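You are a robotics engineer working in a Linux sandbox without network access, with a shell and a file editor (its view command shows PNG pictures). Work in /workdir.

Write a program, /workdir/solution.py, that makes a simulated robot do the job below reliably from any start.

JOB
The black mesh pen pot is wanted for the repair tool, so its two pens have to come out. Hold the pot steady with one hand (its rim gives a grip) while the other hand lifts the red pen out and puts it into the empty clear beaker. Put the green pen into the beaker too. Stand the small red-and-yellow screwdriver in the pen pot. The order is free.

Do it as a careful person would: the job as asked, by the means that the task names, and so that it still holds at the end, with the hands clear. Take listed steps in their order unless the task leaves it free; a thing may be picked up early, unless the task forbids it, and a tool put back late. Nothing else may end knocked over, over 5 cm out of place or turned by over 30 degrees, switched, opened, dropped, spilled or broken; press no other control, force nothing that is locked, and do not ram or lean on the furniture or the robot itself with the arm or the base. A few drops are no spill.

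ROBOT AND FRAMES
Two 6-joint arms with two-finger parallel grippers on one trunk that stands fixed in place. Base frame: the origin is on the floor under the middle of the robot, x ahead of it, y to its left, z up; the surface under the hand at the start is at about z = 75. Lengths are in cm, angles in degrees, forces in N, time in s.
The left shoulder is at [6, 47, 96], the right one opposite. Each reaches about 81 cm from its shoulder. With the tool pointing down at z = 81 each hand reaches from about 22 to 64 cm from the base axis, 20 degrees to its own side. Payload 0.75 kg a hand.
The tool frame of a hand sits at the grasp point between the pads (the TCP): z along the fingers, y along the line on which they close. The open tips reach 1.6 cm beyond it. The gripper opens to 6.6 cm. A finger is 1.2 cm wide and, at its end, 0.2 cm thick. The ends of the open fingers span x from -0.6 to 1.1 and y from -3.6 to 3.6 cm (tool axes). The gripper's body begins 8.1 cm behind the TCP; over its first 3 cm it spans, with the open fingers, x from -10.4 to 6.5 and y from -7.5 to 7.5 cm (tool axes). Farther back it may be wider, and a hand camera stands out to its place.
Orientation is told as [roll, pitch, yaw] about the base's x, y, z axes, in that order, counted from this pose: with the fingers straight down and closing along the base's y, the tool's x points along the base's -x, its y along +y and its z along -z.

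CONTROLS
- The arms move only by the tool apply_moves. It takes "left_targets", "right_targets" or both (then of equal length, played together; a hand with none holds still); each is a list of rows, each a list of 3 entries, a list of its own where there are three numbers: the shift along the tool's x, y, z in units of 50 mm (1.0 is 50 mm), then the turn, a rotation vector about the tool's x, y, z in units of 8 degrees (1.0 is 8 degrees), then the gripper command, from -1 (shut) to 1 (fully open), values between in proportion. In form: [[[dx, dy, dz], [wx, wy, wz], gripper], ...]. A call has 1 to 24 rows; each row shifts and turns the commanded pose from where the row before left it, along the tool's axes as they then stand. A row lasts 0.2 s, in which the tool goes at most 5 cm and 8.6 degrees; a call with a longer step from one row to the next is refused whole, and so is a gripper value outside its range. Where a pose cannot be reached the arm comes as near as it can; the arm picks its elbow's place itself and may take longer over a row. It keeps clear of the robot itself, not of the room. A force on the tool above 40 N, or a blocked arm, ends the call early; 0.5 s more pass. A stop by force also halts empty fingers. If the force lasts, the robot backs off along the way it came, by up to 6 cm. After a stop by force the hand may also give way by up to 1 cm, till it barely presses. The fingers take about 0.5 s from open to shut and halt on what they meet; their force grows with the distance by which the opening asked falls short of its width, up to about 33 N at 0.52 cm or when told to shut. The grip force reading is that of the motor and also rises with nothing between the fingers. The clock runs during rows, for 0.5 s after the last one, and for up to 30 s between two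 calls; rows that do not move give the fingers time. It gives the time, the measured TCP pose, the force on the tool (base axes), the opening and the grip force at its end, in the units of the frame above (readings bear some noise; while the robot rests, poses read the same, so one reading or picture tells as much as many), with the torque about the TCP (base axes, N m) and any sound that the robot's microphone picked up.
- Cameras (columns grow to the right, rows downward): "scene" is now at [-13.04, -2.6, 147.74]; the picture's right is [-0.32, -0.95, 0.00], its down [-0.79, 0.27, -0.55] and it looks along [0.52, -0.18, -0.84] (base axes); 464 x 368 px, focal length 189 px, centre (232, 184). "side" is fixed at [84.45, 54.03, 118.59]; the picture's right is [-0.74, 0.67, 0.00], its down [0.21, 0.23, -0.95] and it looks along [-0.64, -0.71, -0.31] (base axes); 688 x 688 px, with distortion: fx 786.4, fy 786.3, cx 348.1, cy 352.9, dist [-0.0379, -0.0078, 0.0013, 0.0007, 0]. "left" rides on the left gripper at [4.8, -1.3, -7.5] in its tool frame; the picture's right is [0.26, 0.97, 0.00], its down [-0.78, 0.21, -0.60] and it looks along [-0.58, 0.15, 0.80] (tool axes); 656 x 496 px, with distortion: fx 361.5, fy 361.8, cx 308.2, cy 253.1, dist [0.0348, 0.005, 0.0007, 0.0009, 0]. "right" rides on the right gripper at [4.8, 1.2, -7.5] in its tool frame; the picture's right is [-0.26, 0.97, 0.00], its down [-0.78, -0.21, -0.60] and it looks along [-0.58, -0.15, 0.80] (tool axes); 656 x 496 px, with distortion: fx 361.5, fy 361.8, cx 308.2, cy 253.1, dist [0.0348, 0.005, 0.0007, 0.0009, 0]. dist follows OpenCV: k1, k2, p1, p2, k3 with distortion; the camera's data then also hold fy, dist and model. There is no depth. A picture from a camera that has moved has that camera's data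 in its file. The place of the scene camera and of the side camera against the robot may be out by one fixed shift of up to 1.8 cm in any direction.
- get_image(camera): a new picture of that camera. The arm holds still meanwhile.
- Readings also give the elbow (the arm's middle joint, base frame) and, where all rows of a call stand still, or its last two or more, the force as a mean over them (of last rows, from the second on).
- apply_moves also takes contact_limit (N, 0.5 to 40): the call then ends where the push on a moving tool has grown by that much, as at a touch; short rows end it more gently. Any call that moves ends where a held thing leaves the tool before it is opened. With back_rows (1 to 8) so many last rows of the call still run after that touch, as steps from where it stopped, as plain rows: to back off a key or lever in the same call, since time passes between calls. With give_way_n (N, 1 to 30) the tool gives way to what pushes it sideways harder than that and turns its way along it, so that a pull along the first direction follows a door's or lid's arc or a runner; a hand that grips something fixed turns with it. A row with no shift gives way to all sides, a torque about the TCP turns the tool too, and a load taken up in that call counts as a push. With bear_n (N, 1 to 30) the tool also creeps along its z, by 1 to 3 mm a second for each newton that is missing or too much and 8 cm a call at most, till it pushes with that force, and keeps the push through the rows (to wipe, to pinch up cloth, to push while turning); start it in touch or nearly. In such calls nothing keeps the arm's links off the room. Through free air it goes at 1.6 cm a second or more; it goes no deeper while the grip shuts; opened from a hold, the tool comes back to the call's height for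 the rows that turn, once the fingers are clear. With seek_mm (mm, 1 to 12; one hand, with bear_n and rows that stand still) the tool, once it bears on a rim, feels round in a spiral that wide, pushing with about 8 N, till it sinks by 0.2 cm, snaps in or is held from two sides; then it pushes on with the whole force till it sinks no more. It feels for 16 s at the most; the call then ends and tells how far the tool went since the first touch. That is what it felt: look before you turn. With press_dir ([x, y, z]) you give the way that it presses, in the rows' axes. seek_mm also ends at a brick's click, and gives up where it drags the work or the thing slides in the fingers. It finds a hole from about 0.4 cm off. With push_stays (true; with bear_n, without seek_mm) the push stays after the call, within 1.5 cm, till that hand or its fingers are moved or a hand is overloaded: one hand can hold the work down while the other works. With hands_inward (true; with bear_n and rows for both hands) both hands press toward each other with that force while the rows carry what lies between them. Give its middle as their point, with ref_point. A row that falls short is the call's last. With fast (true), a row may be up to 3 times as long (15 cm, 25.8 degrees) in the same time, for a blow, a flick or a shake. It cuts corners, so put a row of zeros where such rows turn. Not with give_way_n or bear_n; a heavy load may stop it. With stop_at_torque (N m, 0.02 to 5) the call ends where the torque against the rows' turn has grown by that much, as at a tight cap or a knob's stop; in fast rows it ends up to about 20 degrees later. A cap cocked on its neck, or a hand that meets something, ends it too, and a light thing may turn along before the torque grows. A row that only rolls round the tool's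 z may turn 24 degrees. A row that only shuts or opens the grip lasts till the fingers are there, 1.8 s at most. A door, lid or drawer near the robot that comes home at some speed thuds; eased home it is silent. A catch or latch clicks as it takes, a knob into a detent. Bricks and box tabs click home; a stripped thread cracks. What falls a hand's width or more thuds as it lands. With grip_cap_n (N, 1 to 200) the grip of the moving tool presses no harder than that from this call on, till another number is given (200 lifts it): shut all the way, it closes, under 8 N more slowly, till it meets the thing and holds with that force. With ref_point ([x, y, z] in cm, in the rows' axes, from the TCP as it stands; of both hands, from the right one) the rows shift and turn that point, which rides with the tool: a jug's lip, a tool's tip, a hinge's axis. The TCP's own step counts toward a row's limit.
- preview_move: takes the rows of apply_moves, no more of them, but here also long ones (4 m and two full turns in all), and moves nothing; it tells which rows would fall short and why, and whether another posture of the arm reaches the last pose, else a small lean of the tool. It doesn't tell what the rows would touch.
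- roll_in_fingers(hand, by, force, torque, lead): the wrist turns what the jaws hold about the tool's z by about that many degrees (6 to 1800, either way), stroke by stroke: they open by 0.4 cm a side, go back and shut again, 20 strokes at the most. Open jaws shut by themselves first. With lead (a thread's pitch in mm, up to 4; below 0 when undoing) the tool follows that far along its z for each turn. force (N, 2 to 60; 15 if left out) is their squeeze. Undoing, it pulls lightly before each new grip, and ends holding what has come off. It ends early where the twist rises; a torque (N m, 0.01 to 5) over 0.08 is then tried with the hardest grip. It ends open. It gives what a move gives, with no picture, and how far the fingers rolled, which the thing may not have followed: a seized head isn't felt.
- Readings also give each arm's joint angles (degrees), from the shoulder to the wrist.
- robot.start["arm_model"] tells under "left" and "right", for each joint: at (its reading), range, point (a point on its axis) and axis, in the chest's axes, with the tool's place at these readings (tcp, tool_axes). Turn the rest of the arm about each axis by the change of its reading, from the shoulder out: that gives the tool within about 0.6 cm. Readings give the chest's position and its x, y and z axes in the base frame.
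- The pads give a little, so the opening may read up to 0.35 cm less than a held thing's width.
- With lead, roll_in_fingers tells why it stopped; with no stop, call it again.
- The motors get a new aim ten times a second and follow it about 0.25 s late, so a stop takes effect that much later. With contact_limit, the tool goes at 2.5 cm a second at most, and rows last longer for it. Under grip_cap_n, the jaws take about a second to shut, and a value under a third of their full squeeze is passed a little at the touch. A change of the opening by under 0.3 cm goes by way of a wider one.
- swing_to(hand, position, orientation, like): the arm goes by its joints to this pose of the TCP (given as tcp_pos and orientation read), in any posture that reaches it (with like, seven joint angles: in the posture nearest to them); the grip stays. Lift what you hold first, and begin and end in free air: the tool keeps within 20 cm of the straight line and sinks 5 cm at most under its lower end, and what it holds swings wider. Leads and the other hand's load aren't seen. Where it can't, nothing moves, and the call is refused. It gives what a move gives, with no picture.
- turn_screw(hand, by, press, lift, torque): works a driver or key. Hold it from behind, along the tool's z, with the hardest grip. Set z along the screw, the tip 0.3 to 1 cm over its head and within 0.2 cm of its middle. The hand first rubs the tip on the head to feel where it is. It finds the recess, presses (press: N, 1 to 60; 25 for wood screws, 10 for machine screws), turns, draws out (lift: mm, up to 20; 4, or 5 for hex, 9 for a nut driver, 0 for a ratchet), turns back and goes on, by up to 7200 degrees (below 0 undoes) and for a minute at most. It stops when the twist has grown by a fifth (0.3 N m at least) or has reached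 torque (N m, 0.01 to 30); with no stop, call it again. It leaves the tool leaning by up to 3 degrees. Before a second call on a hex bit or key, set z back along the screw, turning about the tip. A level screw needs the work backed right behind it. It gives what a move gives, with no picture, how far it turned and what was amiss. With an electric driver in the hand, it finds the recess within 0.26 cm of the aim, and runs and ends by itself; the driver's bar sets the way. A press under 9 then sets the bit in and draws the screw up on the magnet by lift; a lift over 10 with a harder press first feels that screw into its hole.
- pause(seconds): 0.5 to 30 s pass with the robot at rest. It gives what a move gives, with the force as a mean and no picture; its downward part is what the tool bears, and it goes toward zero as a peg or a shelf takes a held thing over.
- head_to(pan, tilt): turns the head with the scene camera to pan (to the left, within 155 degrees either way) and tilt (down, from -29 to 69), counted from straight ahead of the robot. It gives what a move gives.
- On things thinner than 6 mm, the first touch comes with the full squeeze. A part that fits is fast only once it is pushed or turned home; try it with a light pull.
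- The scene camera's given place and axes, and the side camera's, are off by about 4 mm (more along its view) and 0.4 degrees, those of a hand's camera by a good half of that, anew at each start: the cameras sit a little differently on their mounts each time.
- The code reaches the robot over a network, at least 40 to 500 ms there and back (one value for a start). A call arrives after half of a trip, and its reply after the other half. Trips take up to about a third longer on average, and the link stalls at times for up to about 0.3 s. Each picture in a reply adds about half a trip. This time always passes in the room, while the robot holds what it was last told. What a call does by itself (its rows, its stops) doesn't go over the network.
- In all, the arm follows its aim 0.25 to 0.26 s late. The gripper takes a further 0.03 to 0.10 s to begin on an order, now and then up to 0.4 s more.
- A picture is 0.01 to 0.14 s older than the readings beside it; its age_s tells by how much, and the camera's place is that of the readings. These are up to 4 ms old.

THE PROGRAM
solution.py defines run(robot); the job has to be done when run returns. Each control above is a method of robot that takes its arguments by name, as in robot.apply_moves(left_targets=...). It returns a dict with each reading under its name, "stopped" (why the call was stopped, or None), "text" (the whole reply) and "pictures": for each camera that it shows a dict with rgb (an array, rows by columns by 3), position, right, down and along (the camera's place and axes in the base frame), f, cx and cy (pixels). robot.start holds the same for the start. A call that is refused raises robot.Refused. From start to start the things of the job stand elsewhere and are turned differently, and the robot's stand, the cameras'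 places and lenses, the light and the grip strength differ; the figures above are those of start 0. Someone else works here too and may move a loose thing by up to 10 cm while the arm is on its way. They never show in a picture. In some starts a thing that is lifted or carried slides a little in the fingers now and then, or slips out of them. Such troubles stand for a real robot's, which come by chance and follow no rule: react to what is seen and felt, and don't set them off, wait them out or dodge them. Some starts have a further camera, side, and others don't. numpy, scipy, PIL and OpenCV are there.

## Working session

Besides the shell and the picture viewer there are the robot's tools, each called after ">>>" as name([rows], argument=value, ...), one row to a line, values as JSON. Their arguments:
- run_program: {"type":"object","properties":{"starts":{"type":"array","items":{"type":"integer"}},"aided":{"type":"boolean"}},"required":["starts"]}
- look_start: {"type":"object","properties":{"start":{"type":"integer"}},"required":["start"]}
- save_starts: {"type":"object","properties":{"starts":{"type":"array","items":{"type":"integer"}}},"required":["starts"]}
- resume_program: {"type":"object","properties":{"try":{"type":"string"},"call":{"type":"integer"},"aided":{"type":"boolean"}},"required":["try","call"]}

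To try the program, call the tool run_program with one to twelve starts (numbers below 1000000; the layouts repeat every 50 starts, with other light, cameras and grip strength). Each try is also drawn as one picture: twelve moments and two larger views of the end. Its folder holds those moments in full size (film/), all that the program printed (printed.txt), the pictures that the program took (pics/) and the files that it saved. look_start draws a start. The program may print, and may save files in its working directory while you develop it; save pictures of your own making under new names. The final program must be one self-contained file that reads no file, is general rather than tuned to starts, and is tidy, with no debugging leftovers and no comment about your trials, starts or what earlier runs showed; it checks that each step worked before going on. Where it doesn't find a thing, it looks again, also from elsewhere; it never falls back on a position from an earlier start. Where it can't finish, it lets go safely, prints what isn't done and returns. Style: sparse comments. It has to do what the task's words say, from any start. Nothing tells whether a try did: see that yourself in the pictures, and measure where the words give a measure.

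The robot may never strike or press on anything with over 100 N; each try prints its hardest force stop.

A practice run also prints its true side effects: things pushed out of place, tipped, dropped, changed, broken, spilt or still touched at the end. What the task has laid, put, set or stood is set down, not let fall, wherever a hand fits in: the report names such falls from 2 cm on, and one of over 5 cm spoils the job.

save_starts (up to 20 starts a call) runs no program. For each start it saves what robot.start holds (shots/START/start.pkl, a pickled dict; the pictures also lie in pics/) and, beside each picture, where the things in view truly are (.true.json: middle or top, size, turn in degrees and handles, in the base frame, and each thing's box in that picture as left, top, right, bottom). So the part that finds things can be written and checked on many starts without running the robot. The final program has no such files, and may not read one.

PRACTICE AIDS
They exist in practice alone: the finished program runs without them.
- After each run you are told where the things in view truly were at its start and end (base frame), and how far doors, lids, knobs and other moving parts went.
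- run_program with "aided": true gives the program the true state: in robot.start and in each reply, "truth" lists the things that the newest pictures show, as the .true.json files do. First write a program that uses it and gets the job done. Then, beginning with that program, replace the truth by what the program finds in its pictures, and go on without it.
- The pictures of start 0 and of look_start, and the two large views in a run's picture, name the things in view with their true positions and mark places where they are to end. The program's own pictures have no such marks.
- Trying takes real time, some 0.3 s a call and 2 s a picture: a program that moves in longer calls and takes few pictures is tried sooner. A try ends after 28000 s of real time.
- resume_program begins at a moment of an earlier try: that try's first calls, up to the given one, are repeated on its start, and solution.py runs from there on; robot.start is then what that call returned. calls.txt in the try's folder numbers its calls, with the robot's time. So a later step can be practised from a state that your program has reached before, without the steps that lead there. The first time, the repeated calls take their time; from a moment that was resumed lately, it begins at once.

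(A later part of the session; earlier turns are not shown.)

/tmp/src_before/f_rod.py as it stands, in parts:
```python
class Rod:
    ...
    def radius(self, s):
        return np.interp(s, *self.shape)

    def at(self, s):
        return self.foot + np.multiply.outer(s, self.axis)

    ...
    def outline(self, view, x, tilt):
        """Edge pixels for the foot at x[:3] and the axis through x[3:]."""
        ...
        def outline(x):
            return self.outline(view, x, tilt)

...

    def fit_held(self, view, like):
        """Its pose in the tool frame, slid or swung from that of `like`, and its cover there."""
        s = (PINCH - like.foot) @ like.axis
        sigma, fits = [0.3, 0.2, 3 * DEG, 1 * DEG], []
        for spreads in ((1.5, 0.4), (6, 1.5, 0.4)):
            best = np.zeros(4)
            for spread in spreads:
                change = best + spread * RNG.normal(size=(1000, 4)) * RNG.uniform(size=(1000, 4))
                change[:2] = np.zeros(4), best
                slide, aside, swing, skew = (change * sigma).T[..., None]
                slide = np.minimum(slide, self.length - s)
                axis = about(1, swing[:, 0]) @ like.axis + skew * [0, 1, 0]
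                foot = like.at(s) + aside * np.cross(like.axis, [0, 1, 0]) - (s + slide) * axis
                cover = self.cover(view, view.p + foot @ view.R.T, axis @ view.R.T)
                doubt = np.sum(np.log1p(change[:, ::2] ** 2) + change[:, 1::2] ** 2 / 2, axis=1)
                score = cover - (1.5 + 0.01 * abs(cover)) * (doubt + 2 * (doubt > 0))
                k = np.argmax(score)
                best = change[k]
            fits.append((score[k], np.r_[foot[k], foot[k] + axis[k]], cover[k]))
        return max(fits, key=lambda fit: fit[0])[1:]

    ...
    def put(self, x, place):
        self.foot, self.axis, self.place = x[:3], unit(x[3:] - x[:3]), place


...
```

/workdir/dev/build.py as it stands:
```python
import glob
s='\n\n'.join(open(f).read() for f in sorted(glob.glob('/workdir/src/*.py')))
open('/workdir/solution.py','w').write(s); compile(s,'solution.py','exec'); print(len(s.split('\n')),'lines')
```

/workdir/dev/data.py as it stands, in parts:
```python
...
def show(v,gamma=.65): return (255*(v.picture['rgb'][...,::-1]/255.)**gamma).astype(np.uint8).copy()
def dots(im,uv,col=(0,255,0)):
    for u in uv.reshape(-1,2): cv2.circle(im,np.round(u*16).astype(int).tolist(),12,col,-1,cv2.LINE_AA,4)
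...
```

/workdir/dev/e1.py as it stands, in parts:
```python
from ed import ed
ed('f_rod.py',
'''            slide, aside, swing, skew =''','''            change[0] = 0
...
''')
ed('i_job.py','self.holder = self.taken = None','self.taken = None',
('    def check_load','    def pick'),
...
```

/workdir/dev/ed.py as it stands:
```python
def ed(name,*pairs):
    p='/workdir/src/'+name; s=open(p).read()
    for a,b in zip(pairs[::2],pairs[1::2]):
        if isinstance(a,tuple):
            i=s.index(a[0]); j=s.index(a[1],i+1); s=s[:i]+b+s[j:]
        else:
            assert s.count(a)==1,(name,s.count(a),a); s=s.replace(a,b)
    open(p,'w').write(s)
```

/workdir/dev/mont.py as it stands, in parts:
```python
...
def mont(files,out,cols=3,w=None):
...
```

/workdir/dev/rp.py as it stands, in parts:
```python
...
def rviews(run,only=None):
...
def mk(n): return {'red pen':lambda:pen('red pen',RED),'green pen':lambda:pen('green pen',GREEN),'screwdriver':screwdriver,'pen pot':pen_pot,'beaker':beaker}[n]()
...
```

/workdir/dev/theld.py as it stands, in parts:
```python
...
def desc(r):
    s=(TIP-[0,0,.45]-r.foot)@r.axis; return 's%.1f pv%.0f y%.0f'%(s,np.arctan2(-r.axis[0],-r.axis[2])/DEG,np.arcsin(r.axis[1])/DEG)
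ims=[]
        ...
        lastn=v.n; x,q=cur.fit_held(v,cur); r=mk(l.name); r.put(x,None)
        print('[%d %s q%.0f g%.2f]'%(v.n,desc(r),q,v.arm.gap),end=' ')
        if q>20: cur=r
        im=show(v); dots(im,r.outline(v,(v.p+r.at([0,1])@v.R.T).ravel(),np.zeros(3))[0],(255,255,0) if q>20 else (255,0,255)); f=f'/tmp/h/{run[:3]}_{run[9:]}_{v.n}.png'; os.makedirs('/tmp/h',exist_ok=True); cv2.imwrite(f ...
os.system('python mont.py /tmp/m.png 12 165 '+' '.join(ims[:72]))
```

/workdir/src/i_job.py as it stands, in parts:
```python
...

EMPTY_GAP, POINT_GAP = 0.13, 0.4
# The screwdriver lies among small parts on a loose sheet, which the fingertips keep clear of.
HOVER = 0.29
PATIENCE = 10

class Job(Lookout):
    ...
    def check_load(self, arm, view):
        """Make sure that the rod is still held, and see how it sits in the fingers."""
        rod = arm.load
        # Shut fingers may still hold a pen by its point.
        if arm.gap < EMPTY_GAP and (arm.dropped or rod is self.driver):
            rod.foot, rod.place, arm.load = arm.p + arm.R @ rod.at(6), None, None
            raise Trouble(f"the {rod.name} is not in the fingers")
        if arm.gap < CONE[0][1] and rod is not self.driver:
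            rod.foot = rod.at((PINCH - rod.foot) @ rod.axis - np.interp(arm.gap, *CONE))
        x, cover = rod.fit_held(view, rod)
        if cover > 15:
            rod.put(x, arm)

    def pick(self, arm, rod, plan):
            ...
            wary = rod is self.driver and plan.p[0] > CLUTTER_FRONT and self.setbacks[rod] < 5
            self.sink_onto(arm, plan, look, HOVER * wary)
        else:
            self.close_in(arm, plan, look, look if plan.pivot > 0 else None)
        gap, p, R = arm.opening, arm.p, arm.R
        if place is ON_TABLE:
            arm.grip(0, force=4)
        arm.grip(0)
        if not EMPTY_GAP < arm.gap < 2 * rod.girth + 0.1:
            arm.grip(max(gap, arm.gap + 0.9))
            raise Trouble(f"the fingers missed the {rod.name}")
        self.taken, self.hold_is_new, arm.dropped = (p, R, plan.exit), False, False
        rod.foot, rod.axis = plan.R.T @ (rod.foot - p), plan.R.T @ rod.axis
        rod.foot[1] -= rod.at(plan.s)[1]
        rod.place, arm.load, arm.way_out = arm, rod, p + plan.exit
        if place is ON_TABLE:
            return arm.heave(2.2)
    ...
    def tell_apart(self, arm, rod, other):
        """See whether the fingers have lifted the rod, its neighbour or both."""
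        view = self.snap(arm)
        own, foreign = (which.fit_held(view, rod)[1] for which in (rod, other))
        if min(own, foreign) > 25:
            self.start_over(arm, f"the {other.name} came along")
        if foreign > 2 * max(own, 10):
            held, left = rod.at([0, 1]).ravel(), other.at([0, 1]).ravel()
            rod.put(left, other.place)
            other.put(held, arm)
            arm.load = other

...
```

```bash
cd /workdir/dev; python - <<'E'
from ed import ed
ed('i_job.py','''        if arm.gap < CONE[0][1] and rod is not self.driver:
            rod.foot = rod.at((PINCH - rod.foot) @ rod.axis - np.interp(arm.gap, *CONE))
''','''        if arm.gap < TAPER[0][1] and rod is not self.driver:
            rod.foot = rod.at((PINCH - rod.foot) @ rod.axis - np.interp(arm.gap, *TAPER))
''','''EMPTY_GAP, POINT_GAP = 0.13, 0.4
''','''EMPTY_GAP, POINT_GAP = 0.13, 0.4
# By the fingers' gap: how far from its foot a pen is held that has slid onto its point.
TAPER = (0.2, 0.65), (14.2, 12.4)
''','''        if not EMPTY_GAP < arm.gap < 2 * rod.girth + 0.1:''','''        if not EMPTY_GAP < arm.gap < 2 * rod.girth + (0.45 if place is ON_TABLE else 0.1):''')
ed('f_rod.py','''        sigma, fits = [0.3, 0.2, 3 * DEG, 1 * DEG], []''','''        sigma, fits = [0.3, 0.2, 3 * DEG, (3 if like.radius(s) < 0.32 else 1) * DEG], []''',
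'''                doubt = np.sum(np.log1p(change[:, ::2] ** 2) + change[:, 1::2] ** 2 / 2, axis=1)''',
'''                doubt = np.log1p(change[:, ::2] ** 2).sum(1) + change ** 2 @ [0, 0.5, 0.08, 0.5]''')
E
cat > theld2.py <<'E'
from rp import *
import os
def desc(r):
    s=(PINCH-r.foot)@r.axis; return 's%.1f pv%.0f y%.0f'%(s,np.arctan2(-r.axis[0],-r.axis[2])/DEG,np.arcsin(r.axis[1])/DEG)
def pv(r): return np.arctan2(-r.axis[0],-r.axis[2])/DEG
ims=[]
for run in sys.argv[1:]:
    cur=None; lastn=-99; seqs=[]
    try:
      for v in rviews(run,lambda r:r['arms'][r['arm']]['load']):
        l=v.arm.load
        if cur is None or cur.name!=l.name or v.n-lastn>12: cur=l; seqs.append([pv(l),run.split('/')[-1]+' '+l.name+' '+desc(l)+':',False,[]])
        lastn=v.n; gap=v.arm.gap
        if gap<TAPER[0][1] and l.name!='screwdriver': cur.foot=cur.at((PINCH-cur.foot)@cur.axis-np.interp(gap,*TAPER))
        x,q=cur.fit_held(v,cur); r=mk(l.name); r.put(x,None)
        seqs[-1][1]+=' [%d %s q%.0f g%.2f]'%(v.n,desc(r),q,gap)
        if q>15: cur=r
        if abs(pv(r)-seqs[-1][0])>5 or 0.1<gap<0.7: seqs[-1][2]=True
        im=show(v); dots(im,r.outline(v,(v.p+r.at([0,1])@v.R.T).ravel(),np.zeros(3))[0],(255,255,0) if q>15 else (255,0,255)); f=f'/tmp/h/{v.run[:3]}_{v.run[9:]}_{v.n}.png'; os.makedirs('/tmp/h',exist_ok=True); cv2.imwrite(f,im[:340,190:430]); seqs[-1][3].append(f)
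    except FileNotFoundError: continue
    for s in seqs:
        if s[2]: print(s[1]); ims+=s[3]
os.system('python mont.py /tmp/m.png 12 165 '+' '.join(ims[:48]))
E
python theld2.py /workdir/runs/06[4-8]*
```

```text
064_start327 red pen s12.1 pv20 y-1: [52 s12.4 pv13 y3 q78 g0.74]
064_start7 red pen s12.2 pv19 y-5: [52 s12.1 pv24 y-3 q89 g0.78]
065_start312 red pen s12.4 pv18 y-2: [54 s14.2 pv3 y-3 q30 g0.32]
065_start323 green pen s12.5 pv-70 y-3: [58 s12.5 pv-70 y-2 q73 g0.66]
066_start350 red pen s12.1 pv15 y-5: [80 s12.8 pv13 y2 q88 g0.66] [81 s12.8 pv15 y2 q97 g0.66] [83 s12.9 pv15 y2 q97 g0.59] [85 s12.9 pv14 y3 q90 g0.56] [90 s12.9 pv14 y3 q86 g0.56]
066_start350 green pen s12.3 pv14 y2: [122 s14.2 pv2 y-5 q-5 g0.00]
066_start350 green pen s10.5 pv6 y-0: [167 s9.9 pv12 y0 q121 g0.82] [169 s9.9 pv13 y0 q121 g0.82] [171 s9.9 pv13 y0 q115 g0.82] [174 s9.9 pv13 y0 q112 g0.82]
066_start351 green pen s12.0 pv15 y2: [82 s13.6 pv2 y-3 q40 g0.36] [84 s13.9 pv4 y-2 q42 g0.27] [86 s13.9 pv4 y-2 q40 g0.27] [88 s13.9 pv4 y-2 q39 g0.27] [91 s13.9 pv4 y-1 q39 g0.27]
066_start351 screwdriver s9.4 pv65 y-0: [141 s9.3 pv65 y-0 q254 g1.15] [144 s9.3 pv65 y-0 q251 g1.11] [146 s9.4 pv59 y-2 q260 g1.13] [147 s9.4 pv59 y-2 q261 g1.13] [149 s9.4 pv59 y-2 q261 g1.13] [151 s9.4 pv59 y-2 q257 g1.13] [154 s9.4 pv59 y-2 q259 g1.13]
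066_start352 green pen s12.2 pv9 y2: [64 s12.2 pv9 y-1 q57 g0.68] [66 s12.3 pv6 y-1 q51 g0.66] [68 s12.3 pv6 y-1 q52 g0.68] [72 s12.3 pv6 y-1 q59 g0.67]
066_start352 screwdriver s9.5 pv101 y0: [230 s7.4 pv129 y1 q-8 g0.00]
066_start353 red pen s12.2 pv10 y-1: [87 s12.2 pv9 y-0 q60 g0.77] [89 s12.5 pv6 y2 q50 g0.72] [91 s12.5 pv6 y2 q51 g0.68] [96 s12.5 pv6 y2 q48 g0.68]
066_start362 red pen s12.4 pv18 y-2: [52 s12.9 pv17 y-6 q81 g0.62] [53 s12.5 pv17 y-6 q78 g0.62] [55 s12.8 pv15 y-5 q69 g0.62] [57 s12.8 pv15 y-6 q78 g0.62] [59 s12.5 pv15 y-5 q74 g0.62] [61 s12.5 pv15 y-5 q75 g0.62] [66 s12.7 pv14 y-6 q80 g0.62]
066_start362 green pen s12.1 pv14 y-0: [91 s14.4 pv21 y7 q21 g0.00]
066_start368 red pen s12.6 pv-61 y1: [110 s12.6 pv-61 y-1 q50 g0.68] [114 s12.6 pv-61 y-1 q18 g0.68] [116 s12.9 pv-61 y-3 q47 g0.50] [118 s13.0 pv-61 y-3 q46 g0.50] [122 s13.0 pv-61 y-3 q45 g0.50]
066_start373 green pen s12.1 pv27 y-2: [131 s12.0 pv28 y-0 q96 g0.77] [136 s12.0 pv28 y-0 q96 g0.77] [139 s12.0 pv28 y-0 q92 g0.77] [141 s12.0 pv28 y-0 q90 g0.77] [146 s14.3 pv39 y-2 q3 g0.77]
067_start2 screwdriver s9.6 pv68 y0: [310 s9.5 pv65 y-1 q267 g1.09] [312 s9.5 pv65 y-1 q250 g1.08] [314 s9.5 pv65 y-1 q245 g1.08] [316 s9.5 pv65 y-1 q248 g1.08] [319 s9.5 pv65 y-1 q246 g1.08] [321 s9.5 pv65 y-1 q246 g1.08] [323 s9.5 pv65 y-1 q251 g1.08] [325 s9.5 pv65 y-1 q237 g1.09] [327 s9.5 pv65 y-2 q253 g1.09] [329 s9.4 pv63 y-2 q251 g1.09] [333 s9.4 pv63 y-2 q232 g1.09]
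067_start22 red pen s12.2 pv15 y1: [99 s13.2 pv-3 y2 q30 g0.45] [103 s13.2 pv-3 y2 q30 g0.45]
068_start359 red pen s12.1 pv12 y-1: [43 s14.2 pv6 y-4 q7 g0.00]
068_start359 red pen s12.1 pv13 y-1: [93 s12.4 pv14 y-1 q78 g0.78] [95 s13.7 pv5 y-1 q25 g0.78] [97 s13.6 pv12 y-1 q63 g0.78] [98 s13.6 pv12 y-1 q63 g0.78] [100 s13.6 pv12 y-1 q33 g0.78] [102 s13.5 pv13 y-2 q79 g0.78] [104 s13.5 pv13 y-2 q77 g0.78] [108 s13.5 pv13 y-2 q75 g0.78]
068_start365 red pen s12.0 pv18 y-2: [39 s12.6 pv21 y5 q96 g0.56] [40 s12.7 pv22 y5 q96 g0.56] [43 s12.7 pv21 y1 q77 g0.56] [45 s13.1 pv21 y1 q65 g0.47] [49 s13.1 pv21 y1 q42 g0.47]
068_start366 red pen s12.1 pv-2 y-2: [60 s14.3 pv-10 y-5 q26 g0.00]
068_start366 screwdriver s10.0 pv65 y-0: [234 s9.6 pv27 y-2 q20 g0.00]
```

```bash
cd /workdir/dev; python theld2.py /workdir/runs/068_start359 /workdir/runs/066_start351 >/dev/null; grep -E "held|pick" ../runs/068_start359/trace.txt | head -30
```

```text
27 pick left red pen cost 8.8 s 12.2 pivot 9
41   [call 41 apply_moves stopped in row 3 (left hand): the held thing left the tool; the commanded pose is now the measured one ['stopped in row 3 (left hand): the held thing left the tool; the commanded pose is now the measured one'] ]
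41 PRINT Setback: the left arm stopped: stopped in row 3 (left hand): the held thing left the tool; the commanded pose is now the measured one.
45 pick left green pen cost 1.7 s 12.1 pivot 15
59     held green pen cover 95 s 12.7 pv 15
59     held red pen cover -0 s 12.2 pv -19
60     held green pen cover 93 s 12.4 pv 15
62     held green pen cover 77 s 12.4 pv 15
64     held green pen cover 88 s 12.4 pv 15
80 pick left red pen cost 2.1 s 12.1 pivot 12
93     held red pen cover 78 s 12.4 pv 13
95     held red pen cover 24 s 13.3 pv 5
97     held red pen cover 62 s 13.1 pv 13
98     held red pen cover 62 s 13.1 pv 13
100     held red pen cover 44 s 13.6 pv 6
102     held red pen cover 78 s 13.2 pv 12
104     held red pen cover 76 s 13.2 pv 12
126 pick right screwdriver cost 3.8 s 9.6 pivot 65
148     held screwdriver cover 259 s 9.7 pv 66
150     held screwdriver cover 249 s 9.7 pv 66
152     held screwdriver cover 253 s 9.8 pv 60
154     held screwdriver cover 253 s 9.8 pv 60
```

View /tmp/m.png

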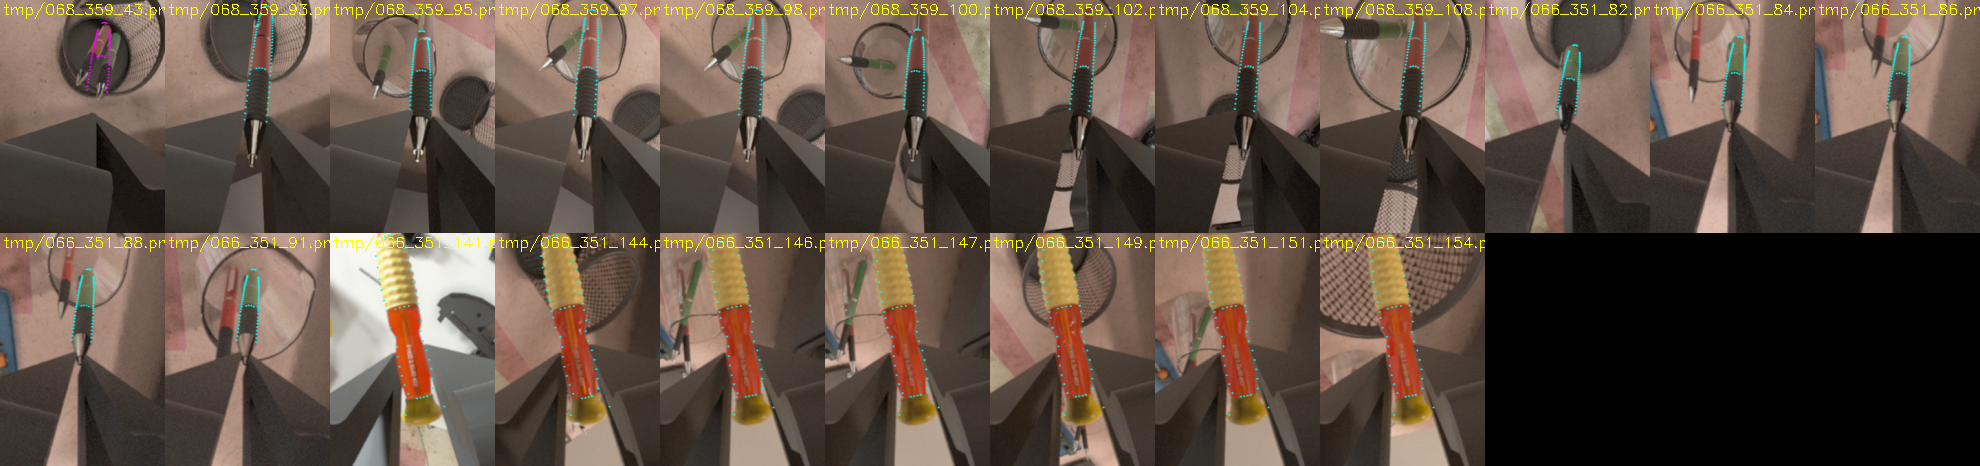

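```bash
cd /workdir/dev; python - <<'E'
from ed import ed
ed('i_job.py','''        if arm.gap < TAPER[0][1] and rod is not self.driver:
            rod.foot = rod.at((PINCH - rod.foot) @ rod.axis - np.interp(arm.gap, *TAPER))
        x, cover = rod.fit_held(view, rod)
''','''        farthest = rod.length if rod is self.driver else np.interp(arm.gap, *TAPER)
        if farthest > min(TAPER[1]):
            rod.foot = rod.at((PINCH - rod.foot) @ rod.axis - farthest)
        x, cover = rod.fit_held(view, rod, farthest + 0.2)
''','which.fit_held(view, rod)[1]','which.fit_held(view, rod, rod.length)[1]')
ed('f_rod.py','def fit_held(self, view, like):','def fit_held(self, view, like, farthest):','np.minimum(slide, self.length - s)','np.minimum(slide, farthest - s)')
E
sed -i 's/x,q=cur.fit_held(v,cur)/x,q=cur.fit_held(v,cur,0.2+(cur.length if l.name=="screwdriver" else np.interp(gap,*TAPER)))/' theld2.py; python theld2.py /workdir/runs/068_start359 /workdir/runs/066_start373 /workdir/runs/068_start365; sed -n '/pick right screwdriver/,$p' ../runs/068_start366/trace.txt | grep -vE "glide|beaker  q|pen pot  q" | head -90 | cut -c1-170
```

```text
068_start359 red pen s12.1 pv12 y-1: [43 s14.4 pv6 y-4 q8 g0.00]
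068_start359 red pen s12.1 pv13 y-1: [93 s12.5 pv14 y-1 q78 g0.78] [95 s12.6 pv5 y-0 q17 g0.78] [97 s12.5 pv13 y-0 q62 g0.78] [98 s12.5 pv13 y-0 q61 g0.78] [100 s12.6 pv5 y-1 q38 g0.78] [102 s12.6 pv11 y-1 q77 g0.78] [104 s12.6 pv11 y-1 q75 g0.78] [108 s12.6 pv11 y-1 q71 g0.78]
066_start373 green pen s12.1 pv27 y-2: [131 s12.0 pv27 y-0 q97 g0.77] [136 s12.0 pv27 y-0 q96 g0.77] [139 s12.0 pv27 y-0 q90 g0.77] [141 s12.0 pv27 y-0 q88 g0.77] [146 s13.0 pv51 y-2 q-0 g0.77]
068_start365 red pen s12.0 pv18 y-2: [39 s12.7 pv19 y6 q93 g0.56] [40 s12.8 pv19 y6 q90 g0.56] [43 s12.7 pv21 y1 q76 g0.56] [45 s13.1 pv21 y1 q66 g0.47] [49 s13.1 pv21 y1 q43 g0.47]
163 pick right screwdriver cost 4.1 s 9.4 pivot -68
164 sink_onto right cost 4.1 s 9.4 pivot -68  
165     screwdriver q 0.75 [58.11 -9.5  74.45] [-0.86 -0.51  0.04]
167     screwdriver q 0.77 [58.13 -9.5  74.46] [-0.86 -0.51  0.04]
169     screwdriver q 0.74 [58.07 -9.61 74.45] [-0.86 -0.51  0.05]
171     screwdriver q 0.76 [58.   -9.47 74.68] [-0.86 -0.51  0.05]
173     screwdriver q 0.8 [58.02 -9.52 74.67] [-0.86 -0.5   0.05]
175       heave right -0.74 [ 49.87 -14.05  77.58] gap 2.2
176     screwdriver q 0.78 [58.02 -9.46 74.7 ] [-0.86 -0.51  0.05]
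177       heave right -0.23 [ 49.85 -14.15  77.19] gap 2.2
178       heave right -0.1 [ 49.85 -14.16  77.17] gap 2.2
179       heave right -0.09 [ 49.84 -14.19  77.1 ] gap 2.2
180       heave right -0.07 [ 49.81 -14.21  77.03] gap 2.2
181       heave right -0.07 [ 49.72 -14.33  76.7 ] gap 2.2
182       heave right 1.7 [ 50.24 -14.07  78.66] gap 2.2
183       heave right -1.12 [ 50.05 -14.33  77.59] gap 2.2
184     screwdriver q 0.73 [58.05 -9.41 74.66] [-0.86 -0.51  0.05]
185       heave right -0.23 [ 49.93 -14.19  77.38] gap 2.2
186       heave right -0.16 [ 49.71 -14.35  76.97] gap 2.2
187       heave right -0.07 [ 49.7  -14.37  76.85] gap 2.2
188       grip right 0 gap 1.23 5.1
189       grip right 0 gap 1.12 21.8
190       heave right 2.2 [ 50.21 -13.82  79.09] gap 1.12
191   [call 191 apply_moves stopped in row 7 (right hand): the held thing left the tool; the commanded pose is now the measured one ['stopped in row 7 (right hand): the h
191 PRINT Setback: the right arm stopped: stopped in row 7 (right hand): the held thing left the tool; the commanded pose is now the measured one.
191 stand right
192 PRINT Setback: the screwdriver is not in the fingers.
192 find_rod  screwdriver
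192 look_into right pen pot 
194     screwdriver q 0.0 [28.69 -9.16 75.63] [-0.15  0.    0.99]
196     screwdriver q 0.0 [ 26.06 -10.67  75.33] [-0.29 -0.16  0.94]
198     screwdriver q 0.0 [ 25.99 -11.37  75.41] [-0.31  0.03  0.95]
199 look_into left beaker 
201     screwdriver q 0.05 [24.58 23.89 74.98] [-0.08 -0.48  0.88]
203     screwdriver q 0.02 [27.15 21.14 75.18] [-0.19 -0.25  0.95]
205     screwdriver q 0.01 [23.92 17.91 75.  ] [-0.11  0.04  0.99]
208     screwdriver q 0.68 [56.48 -9.61 75.16] [-0.89 -0.45  0.02]
210     screwdriver q 0.73 [56.74 -8.77 74.56] [-0.89 -0.46  0.04]
210 pick right screwdriver cost 2.7 s 9.6 pivot 65
212 sink_onto right cost 2.7 s 9.6 pivot 65  
213     screwdriver q 0.93 [57.54 -8.89 74.79] [-0.9  -0.44 -0.01]
215     screwdriver q 0.87 [57.59 -8.88 74.81] [-0.9  -0.43 -0.01]
217     screwdriver q 0.86 [57.6  -8.93 74.87] [-0.9  -0.43 -0.01]
219     screwdriver q 0.93 [57.53 -8.84 74.81] [-0.9  -0.43  0.02]
221     screwdriver q 0.92 [57.52 -8.84 74.8 ] [-0.9  -0.43  0.01]
224       heave right -0.85 [ 48.17 -13.46  77.4 ] gap 2.17
225     screwdriver q 0.95 [57.54 -8.88 74.98] [-0.9  -0.43  0.01]
226       heave right -0.24 [ 47.87 -13.48  76.88] gap 2.17
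227       heave right -0.07 [ 47.8  -13.39  76.86] gap 2.17
228       heave right -0.07 [ 47.77 -13.37  76.81] gap 2.17
229       heave right -0.07 [ 47.73 -13.39  76.7 ] gap 2.17
230       grip right 0 gap 1.19 4.9
231       grip right 0 gap 1.12 24.1
232       heave right 2.2 [ 48.16 -12.96  78.65] gap 1.12
233   [call 233 apply_moves stopped in row 8 (right hand): the held thing left the tool; the commanded pose is now the measured one ['stopped in row 8 (right hand): the h
233 PRINT Setback: the right arm stopped: stopped in row 8 (right hand): the held thing left the tool; the commanded pose is now the measured one.
233 stand right
234 PRINT Setback: the screwdriver is not in the fingers.
234 find_rod  screwdriver
234 look_into right pen pot 
236     screwdriver q 0.0 [ 22.93 -10.3   75.46] [0.26 0.15 0.95]
238     screwdriver q 0.0 [ 27.28 -10.74  75.91] [0.07 0.19 0.98]
241     screwdriver q 0.0 [ 26.59 -10.52  75.72] [-0.31 -0.1   0.94]
243 look_into left beaker 
245     screwdriver q 0.05 [25.15 23.71 74.82] [-0.11 -0.46  0.88]
248     screwdriver q 0.03 [26.56 21.49 74.74] [-0.22 -0.26  0.94]
250     beaker wide q [0.59] of 96 [24.85 21.45 74.89] d [ 1.63  0.43 -0.11] tilt [-0.5 -0.3  0. ]
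253     screwdriver q 0.06 [21.97 19.12 74.69] [0.2  0.45 0.87]
256     screwdriver q 0.68 [56.35 -8.92 75.21] [-0.9  -0.44  0.02]
258     screwdriver q 0.76 [56.81 -7.86 74.46] [-0.89 -0.46  0.05]
258 pick right screwdriver cost 2.7 s 9.6 pivot 65
260 sink_onto right cost 2.7 s 9.6 pivot 65  
261     screwdriver q 0.94 [57.71 -8.51 74.83] [-0.9  -0.43 -0.01]
263     screwdriver q 0.87 [57.74 -8.47 74.74] [-0.9  -0.43 -0.01]
265     screwdriver q 0.85 [57.73 -8.46 74.83] [-0.9  -0.43 -0.01]
267     screwdriver q 0.93 [57.72 -8.42 74.77] [-0.9  -0.43  0.02]
269     screwdriver q 0.89 [57.67 -8.44 74.88] [-0.9  -0.43  0.01]
272       heave right -0.6 [ 48.16 -13.02  77.33] gap 2.2
273     screwdriver q 0.94 [57.75 -8.48 75.  ] [-0.91 -0.42  0.  ]
274       heave right -0.21 [ 47.92 -13.03  77.12] gap 2.2
275       heave right -0.14 [ 47.91 -13.02  77.03] gap 2.2
276       heave right -0.11 [ 47.85 -13.07  76.7 ] gap 2.2
277       grip right 0 gap 1.26 4.0
278       grip right 0 gap 1.19 24.2
279       heave right 2.2 [ 48.38 -12.56  78.93] gap 1.12
280 stand right
281     held screwdriver cover 237 s 10.1 pv 66
284     pen pot wide q [0.46] of 101 [42.38 15.12 75.06] d [15.83 26.43  0.06] tilt [-1.5 -0.2  0. ]
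286     held screwdriver cover 232 s 10.1 pv 66
287 close_in right cost 0.8  
```

```bash
cd /workdir/dev; awk '$1>=280' ../runs/068_start366/trace.txt | cut -c1-170 | head -40; cat ../src/h_look.py
```

```text
280       glide right [ 47.85 -13.07  83.7 ] err [0.02 0.07 0.17] F [12.8, 10.8, -6.8] gap 1.12
280 stand right
281     held screwdriver cover 237 s 10.1 pv 66
284     pen pot  q [0.34] of 80 [ 25.99 -11.    75.06] d [-0.56  0.32 -0.06] tilt [ 2.1 -1.  -0.9]
284     pen pot wide q [0.46] of 101 [42.38 15.12 75.06] d [15.83 26.43  0.06] tilt [-1.5 -0.2  0. ]
286     pen pot  q [0.67] of 102 [ 26.18 -11.46  75.  ] d [-0.36 -0.14 -0.12] tilt [ 1.5 -0.4 -0.1]
286     held screwdriver cover 232 s 10.1 pv 66
287 close_in right cost 0.8  
288     held screwdriver cover 230 s 10.1 pv 66
288     pen pot  q [0.] of 0 [ 26.18 -11.46  75.  ] d [0. 0. 0.] tilt [ 1.  -0.3 -0.1]
289       glide right [ 22.19 -11.67  98.37] err [-0.06 -0.1  -0.08] F [-10.4, -9.6, -1.0] gap 1.12
290       glide right [ 24.93 -11.72  89.44] err [-0.    0.16  0.04] F [-6.9, -6.7, 3.4] gap 1.12
291     pen pot  q [0.51] of 46 [ 26.11 -11.3   75.03] d [-0.07  0.16  0.02] tilt [ 1.7 -1.3  0.3]
292       glide right [ 25.13 -11.57  88.76] err [ 0.08 -0.07 -0.05] F [-11.4, -8.1, 2.4] gap 1.12
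293       glide right [ 25.33 -11.57  88.04] err [0.11 0.04 0.09] F [-5.4, -5.2, 3.4] gap 1.12
294       glide right [ 25.54 -11.58  87.32] err [0.16 0.13 0.22] F [-1.2, -0.9, 4.8] gap 1.12
295       glide right [ 25.74 -11.58  86.59] err [-0.07 -0.03  0.02] F [-1.8, -1.8, 4.8] gap 1.12
296       grip right 2.64 gap 2.62 0.0
297       glide right [ 27.86 -12.9   90.89] err [-0.28  0.08 -0.22] F [-2.3, 0.0, -9.7] gap 2.62
297 look_into right pen pot 
299     pen pot  q [0.82] of 128 [ 26.18 -11.29  75.09] d [0.07 0.01 0.08] tilt [1.7 0.5 0.4]
299     screwdriver q 0.69 [ 29.38 -12.19  75.54] [-0.5   0.17  0.85]
299 release_pot
299 put_back left
299 put_back right
301 PRINT Done: both pens are in the beaker and the screwdriver stands in the pen pot.
# ---------------------------------------------------------------- looking

ON_TABLE = "table"
TILT_COV = np.eye(3) * (2.3 * DEG) ** 2
# Where the hand cameras are aimed in a search of the bench.
NEAR_SPOTS = [(29, y) for y in (10, -10, 28, -28)] + [(42, y) for y in (15, -15, 35, -35)]
FAR_SPOTS = [(55, -12), (55, 12), (50, -30), (65, -10)]


class Lookout(Bench):
    """Finds the things and keeps track of them."""

    def go(self, arm, q, opening=FULL_GAP, may_displace=True):
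        opening = None if arm.load else opening
        try:
            corners = self.route(arm, q, max(arm.gap, opening or 0))
        except NoRoom:
            if not may_displace or self.holder:
                raise
            self.rest(arm.other, may_displace=False)
            corners = self.route(arm, q, max(arm.gap, opening or 0))
        arm.follow(corners, opening)

    def rest(self, arm, may_displace=True):
        waist = -20 * np.sign(arm.shoulder[1])
        q = np.array([waist, -8, 88, 0, 92, waist]) * DEG
        if norm(q - arm.q) > 5 * DEG:
            self.go(arm, q, arm.opening, may_displace)

    def nearest(self, arms, point):
        """The one of the free arms that is to look at a point; the other makes way."""
        arm = min(arms, key=lambda arm: norm(arm.shoulder - point))
        if len(arms) > 1:
            self.rest(arm.other)
        return arm

    def snap(self, arm):
        picture = self.robot.get_image(camera=arm.name)["pictures"][arm.name]
        return View(picture, arm, arm.other)

    def look_at(self, arm, point, distance, leans, **wishes):
        self.go(arm, self.view_pose(arm, point, distance, leans, **wishes))
        return self.snap(arm)

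    def tune(self, arm):
        """Calibrate a hand's camera, over other ground where the fingers do not stand out."""
        picture = self.robot.start["pictures"][arm.name]
        for y in (28, 16, 38, 8):
            if calibrate(arm, picture) > 0.62:
                return
            ground = [29, y * np.sign(arm.shoulder[1]), TABLE]
            picture = self.look_at(arm, ground, 38, (0, 30)).picture
        calibrate(arm, picture)

    def spot_vessel(self, view, arm, vessel, around=None):
        """Fit a vessel where it was seen last, or anywhere in the picture around a point."""
        guesses = None
        if around is None:
            prior = np.r_[vessel.foot[:2], (TABLE + vessel.foot[2]) / 2, 0.7 * arm.tilt]
            cov = vessel.cov + np.diag([0.5, 0.5, 0.35]) ** 2
        else:
            prior, cov = np.r_[around[:2], TABLE, 0, 0, 0], np.diag([30, 30, 0.45]) ** 2
            grid = np.mgrid[-24:25:3.5, -24:25:3.5].reshape(2, -1).T
            guesses = prior + np.pad(grid, [(0, 0), (0, 4)])
            shown = sample(view.free, view.pixels(guesses[:, :3] + vessel.height * UP)) > 0
            for known in self.vessels:
                if known is not vessel and known.foot is not None:
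                    shown &= norm(guesses[:, :3] - known.foot, axis=1) > 6
            guesses = guesses[shown & (guesses[:, 0] > STAND_FRONT)]
            if not len(guesses):
                return False
        x, cov = vessel.fit(view, prior, block_diag(cov, TILT_COV), guesses)
        if vessel.quality < (0.5 if around is None else 0.6):
            return False
        for rod in self.contents(vessel):
            rod.foot = rod.foot + x[:3] - vessel.foot
        vessel.foot, vessel.cov, arm.tilt = x[:3], cov[:3, :3], x[3:]
        return True

    @staticmethod
    def spot_lying(view, rod, around, within, least=0.53):
        x, quality = rod.fit_lying(view, lambda s: norm(s[:, :2] - around[:2], axis=1) < within)
        rod.place = None
        if quality > least:
            rod.put(x, ON_TABLE)
        return quality if rod.place else 0

    def follow_rod(self, view, arm, rod):
        """Renew the pose of a rod that ought to be about where it was."""
        if rod.place is ON_TABLE:
            ends = rod.at([0, rod.length])
            quality = self.spot_lying(view, rod, rod.at(7), 6, least=0.2)
            if quality < 0.53 and norm(rod.at([0, rod.length]) - ends, axis=1).max() > 2.5:
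                rod.put(ends.ravel(), None)
            return rod.place is ON_TABLE
        if not self.spot_vessel(view, arm, rod.place) and rod.place.missing(view, arm.tilt, 45):
            return False
        track(view, self.contents(rod.place), arm.tilt, 0.25)
        return track(view, [rod], arm.tilt, 0.08) > 0.35

    def inspect(self, arm, vessel, lean=60, **wishes):
        """A close picture of a vessel that also renews its place."""
        for _ in range(4):
            mouth = vessel.foot + (vessel.height - (0 if arm.load else 2)) * UP
            view = self.look_at(arm, mouth, 23 if arm.load else 19, (0, lean), **wishes)
            if self.spot_vessel(view, arm, vessel):
                return view
            if not self.spot_vessel(view, arm, vessel, mouth):
                wishes = {"shunned": [*wishes.get("shunned", []), view.eye - mouth]}
        for rod in self.contents(vessel):
            rod.place = None
        vessel.foot = None
        raise Trouble(f"the {vessel.name} is not where it was")

    def scan(self, arms, spots, level):
        """Yields pictures of spots on the table, each from the nearer free arm."""
        for spot in spots:
            point = np.r_[spot[:2], level]
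            arm = self.nearest(arms, point)
            try:
                yield self.look_at(arm, point, 34, (0, 40)), arm, point
            except NoRoom:
                continue

    def find_vessel(self, arms, vessel):
        for view, arm, point in self.scan(arms, NEAR_SPOTS, TABLE + vessel.height):
            if self.spot_vessel(view, arm, vessel, point):
                view = self.look_at(arm, vessel.foot + vessel.height * UP, 22, (0, 50))
                if self.spot_vessel(view, arm, vessel):
                    return
                vessel.foot = None
        raise NoRoom(f"the {vessel.name} was not found")

    def look_into(self, arm, vessel, rods, least=0.42):
        """Renew the places of those rods that stand in the vessel."""
        shunned, best = [rod.axis for rod in self.contents(vessel)], dict.fromkeys(rods, 0)
        seen = {rod: [rod.axis] for rod in self.contents(vessel) if rod not in self.unconfirmed}
        for lean in (10, 25, 45) if vessel is self.pot else (30, 40, 55):
            view = self.inspect(arm, vessel, lean, shunned=shunned)
            for rod in rods:
                sure = [other for other in rods if other is not rod and best[other] > 0.55]
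                x, quality = rod.fit_standing(view, vessel, arm.tilt, sure)
                if rod in seen and quality > least:
                    # A fit that leans another way than before is doubted till it is seen twice.
                    if angle_between(seen[rod], x[3:] - x[:3]).min() > 20 * DEG:
                        quality = least + 0.1 * quality
                    seen[rod].append(x[3:] - x[:3])
                if quality > max(best[rod], least):
                    rod.put(x, vessel)
                    best[rod] = quality
            if all(quality > least + 0.13 for quality in best.values()):
                return
            shunned.append(view.eye - vessel.foot - 6 * UP)
        for rod in rods:
            rod.place = vessel if best[rod] else None

    def find_rod(self, arms, rod):
        lost = [other for other in self.pens if other.place is None] if rod in self.pens else [rod]
        if rod in self.pens or rod.foot is not None:
            for vessel in self.vessels:
                lost = [other for other in lost if other.place is None]
                self.look_into(self.nearest(arms, vessel.foot), vessel, lost)
                if rod.place:
                    return
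        spots = FAR_SPOTS + NEAR_SPOTS
        if rod.foot is not None:
            spots = [rod.foot] + sorted(spots, key=lambda spot: norm(spot - rod.foot[:2]))
        for view, arm, point in self.scan(arms, spots, TABLE):
            if self.spot_lying(view, rod, point, 25, least=0.38):
                if self.spot_lying(self.look_at(arm, rod.at(7), 22, (0, 50)), rod, rod.at(7), 8):
                    return
        raise Trouble(f"the {rod.name} was not found")
```

```bash
cd /workdir/dev; python - <<'E'
from ed import ed
ed('i_job.py','''        if not EMPTY_GAP < arm.gap < 2 * rod.girth + (0.45 if place is ON_TABLE else 0.1):''','''        clip = 0.35 if place is ON_TABLE and rod in self.pens else 0
        if not EMPTY_GAP < arm.gap < 2 * rod.girth + 0.1 + clip:''')
E
cd ..; python dev/build.py; wc solution.py; awk 'length>100' solution.py; python -m pyflakes solution.py 2>&1 | head; cp solution.py dev/final_d.py; cat dev/sol_dev.py
```

```text
1639 lines
 1638  9986 80169 solution.py
python3.13: No module named pyflakes
import sys,glob; sys.path.insert(0,'/workdir/dev')
import wrap
def run(robot):
    wrap.go(robot,sorted(glob.glob('/workdir/src/*.py')))
```

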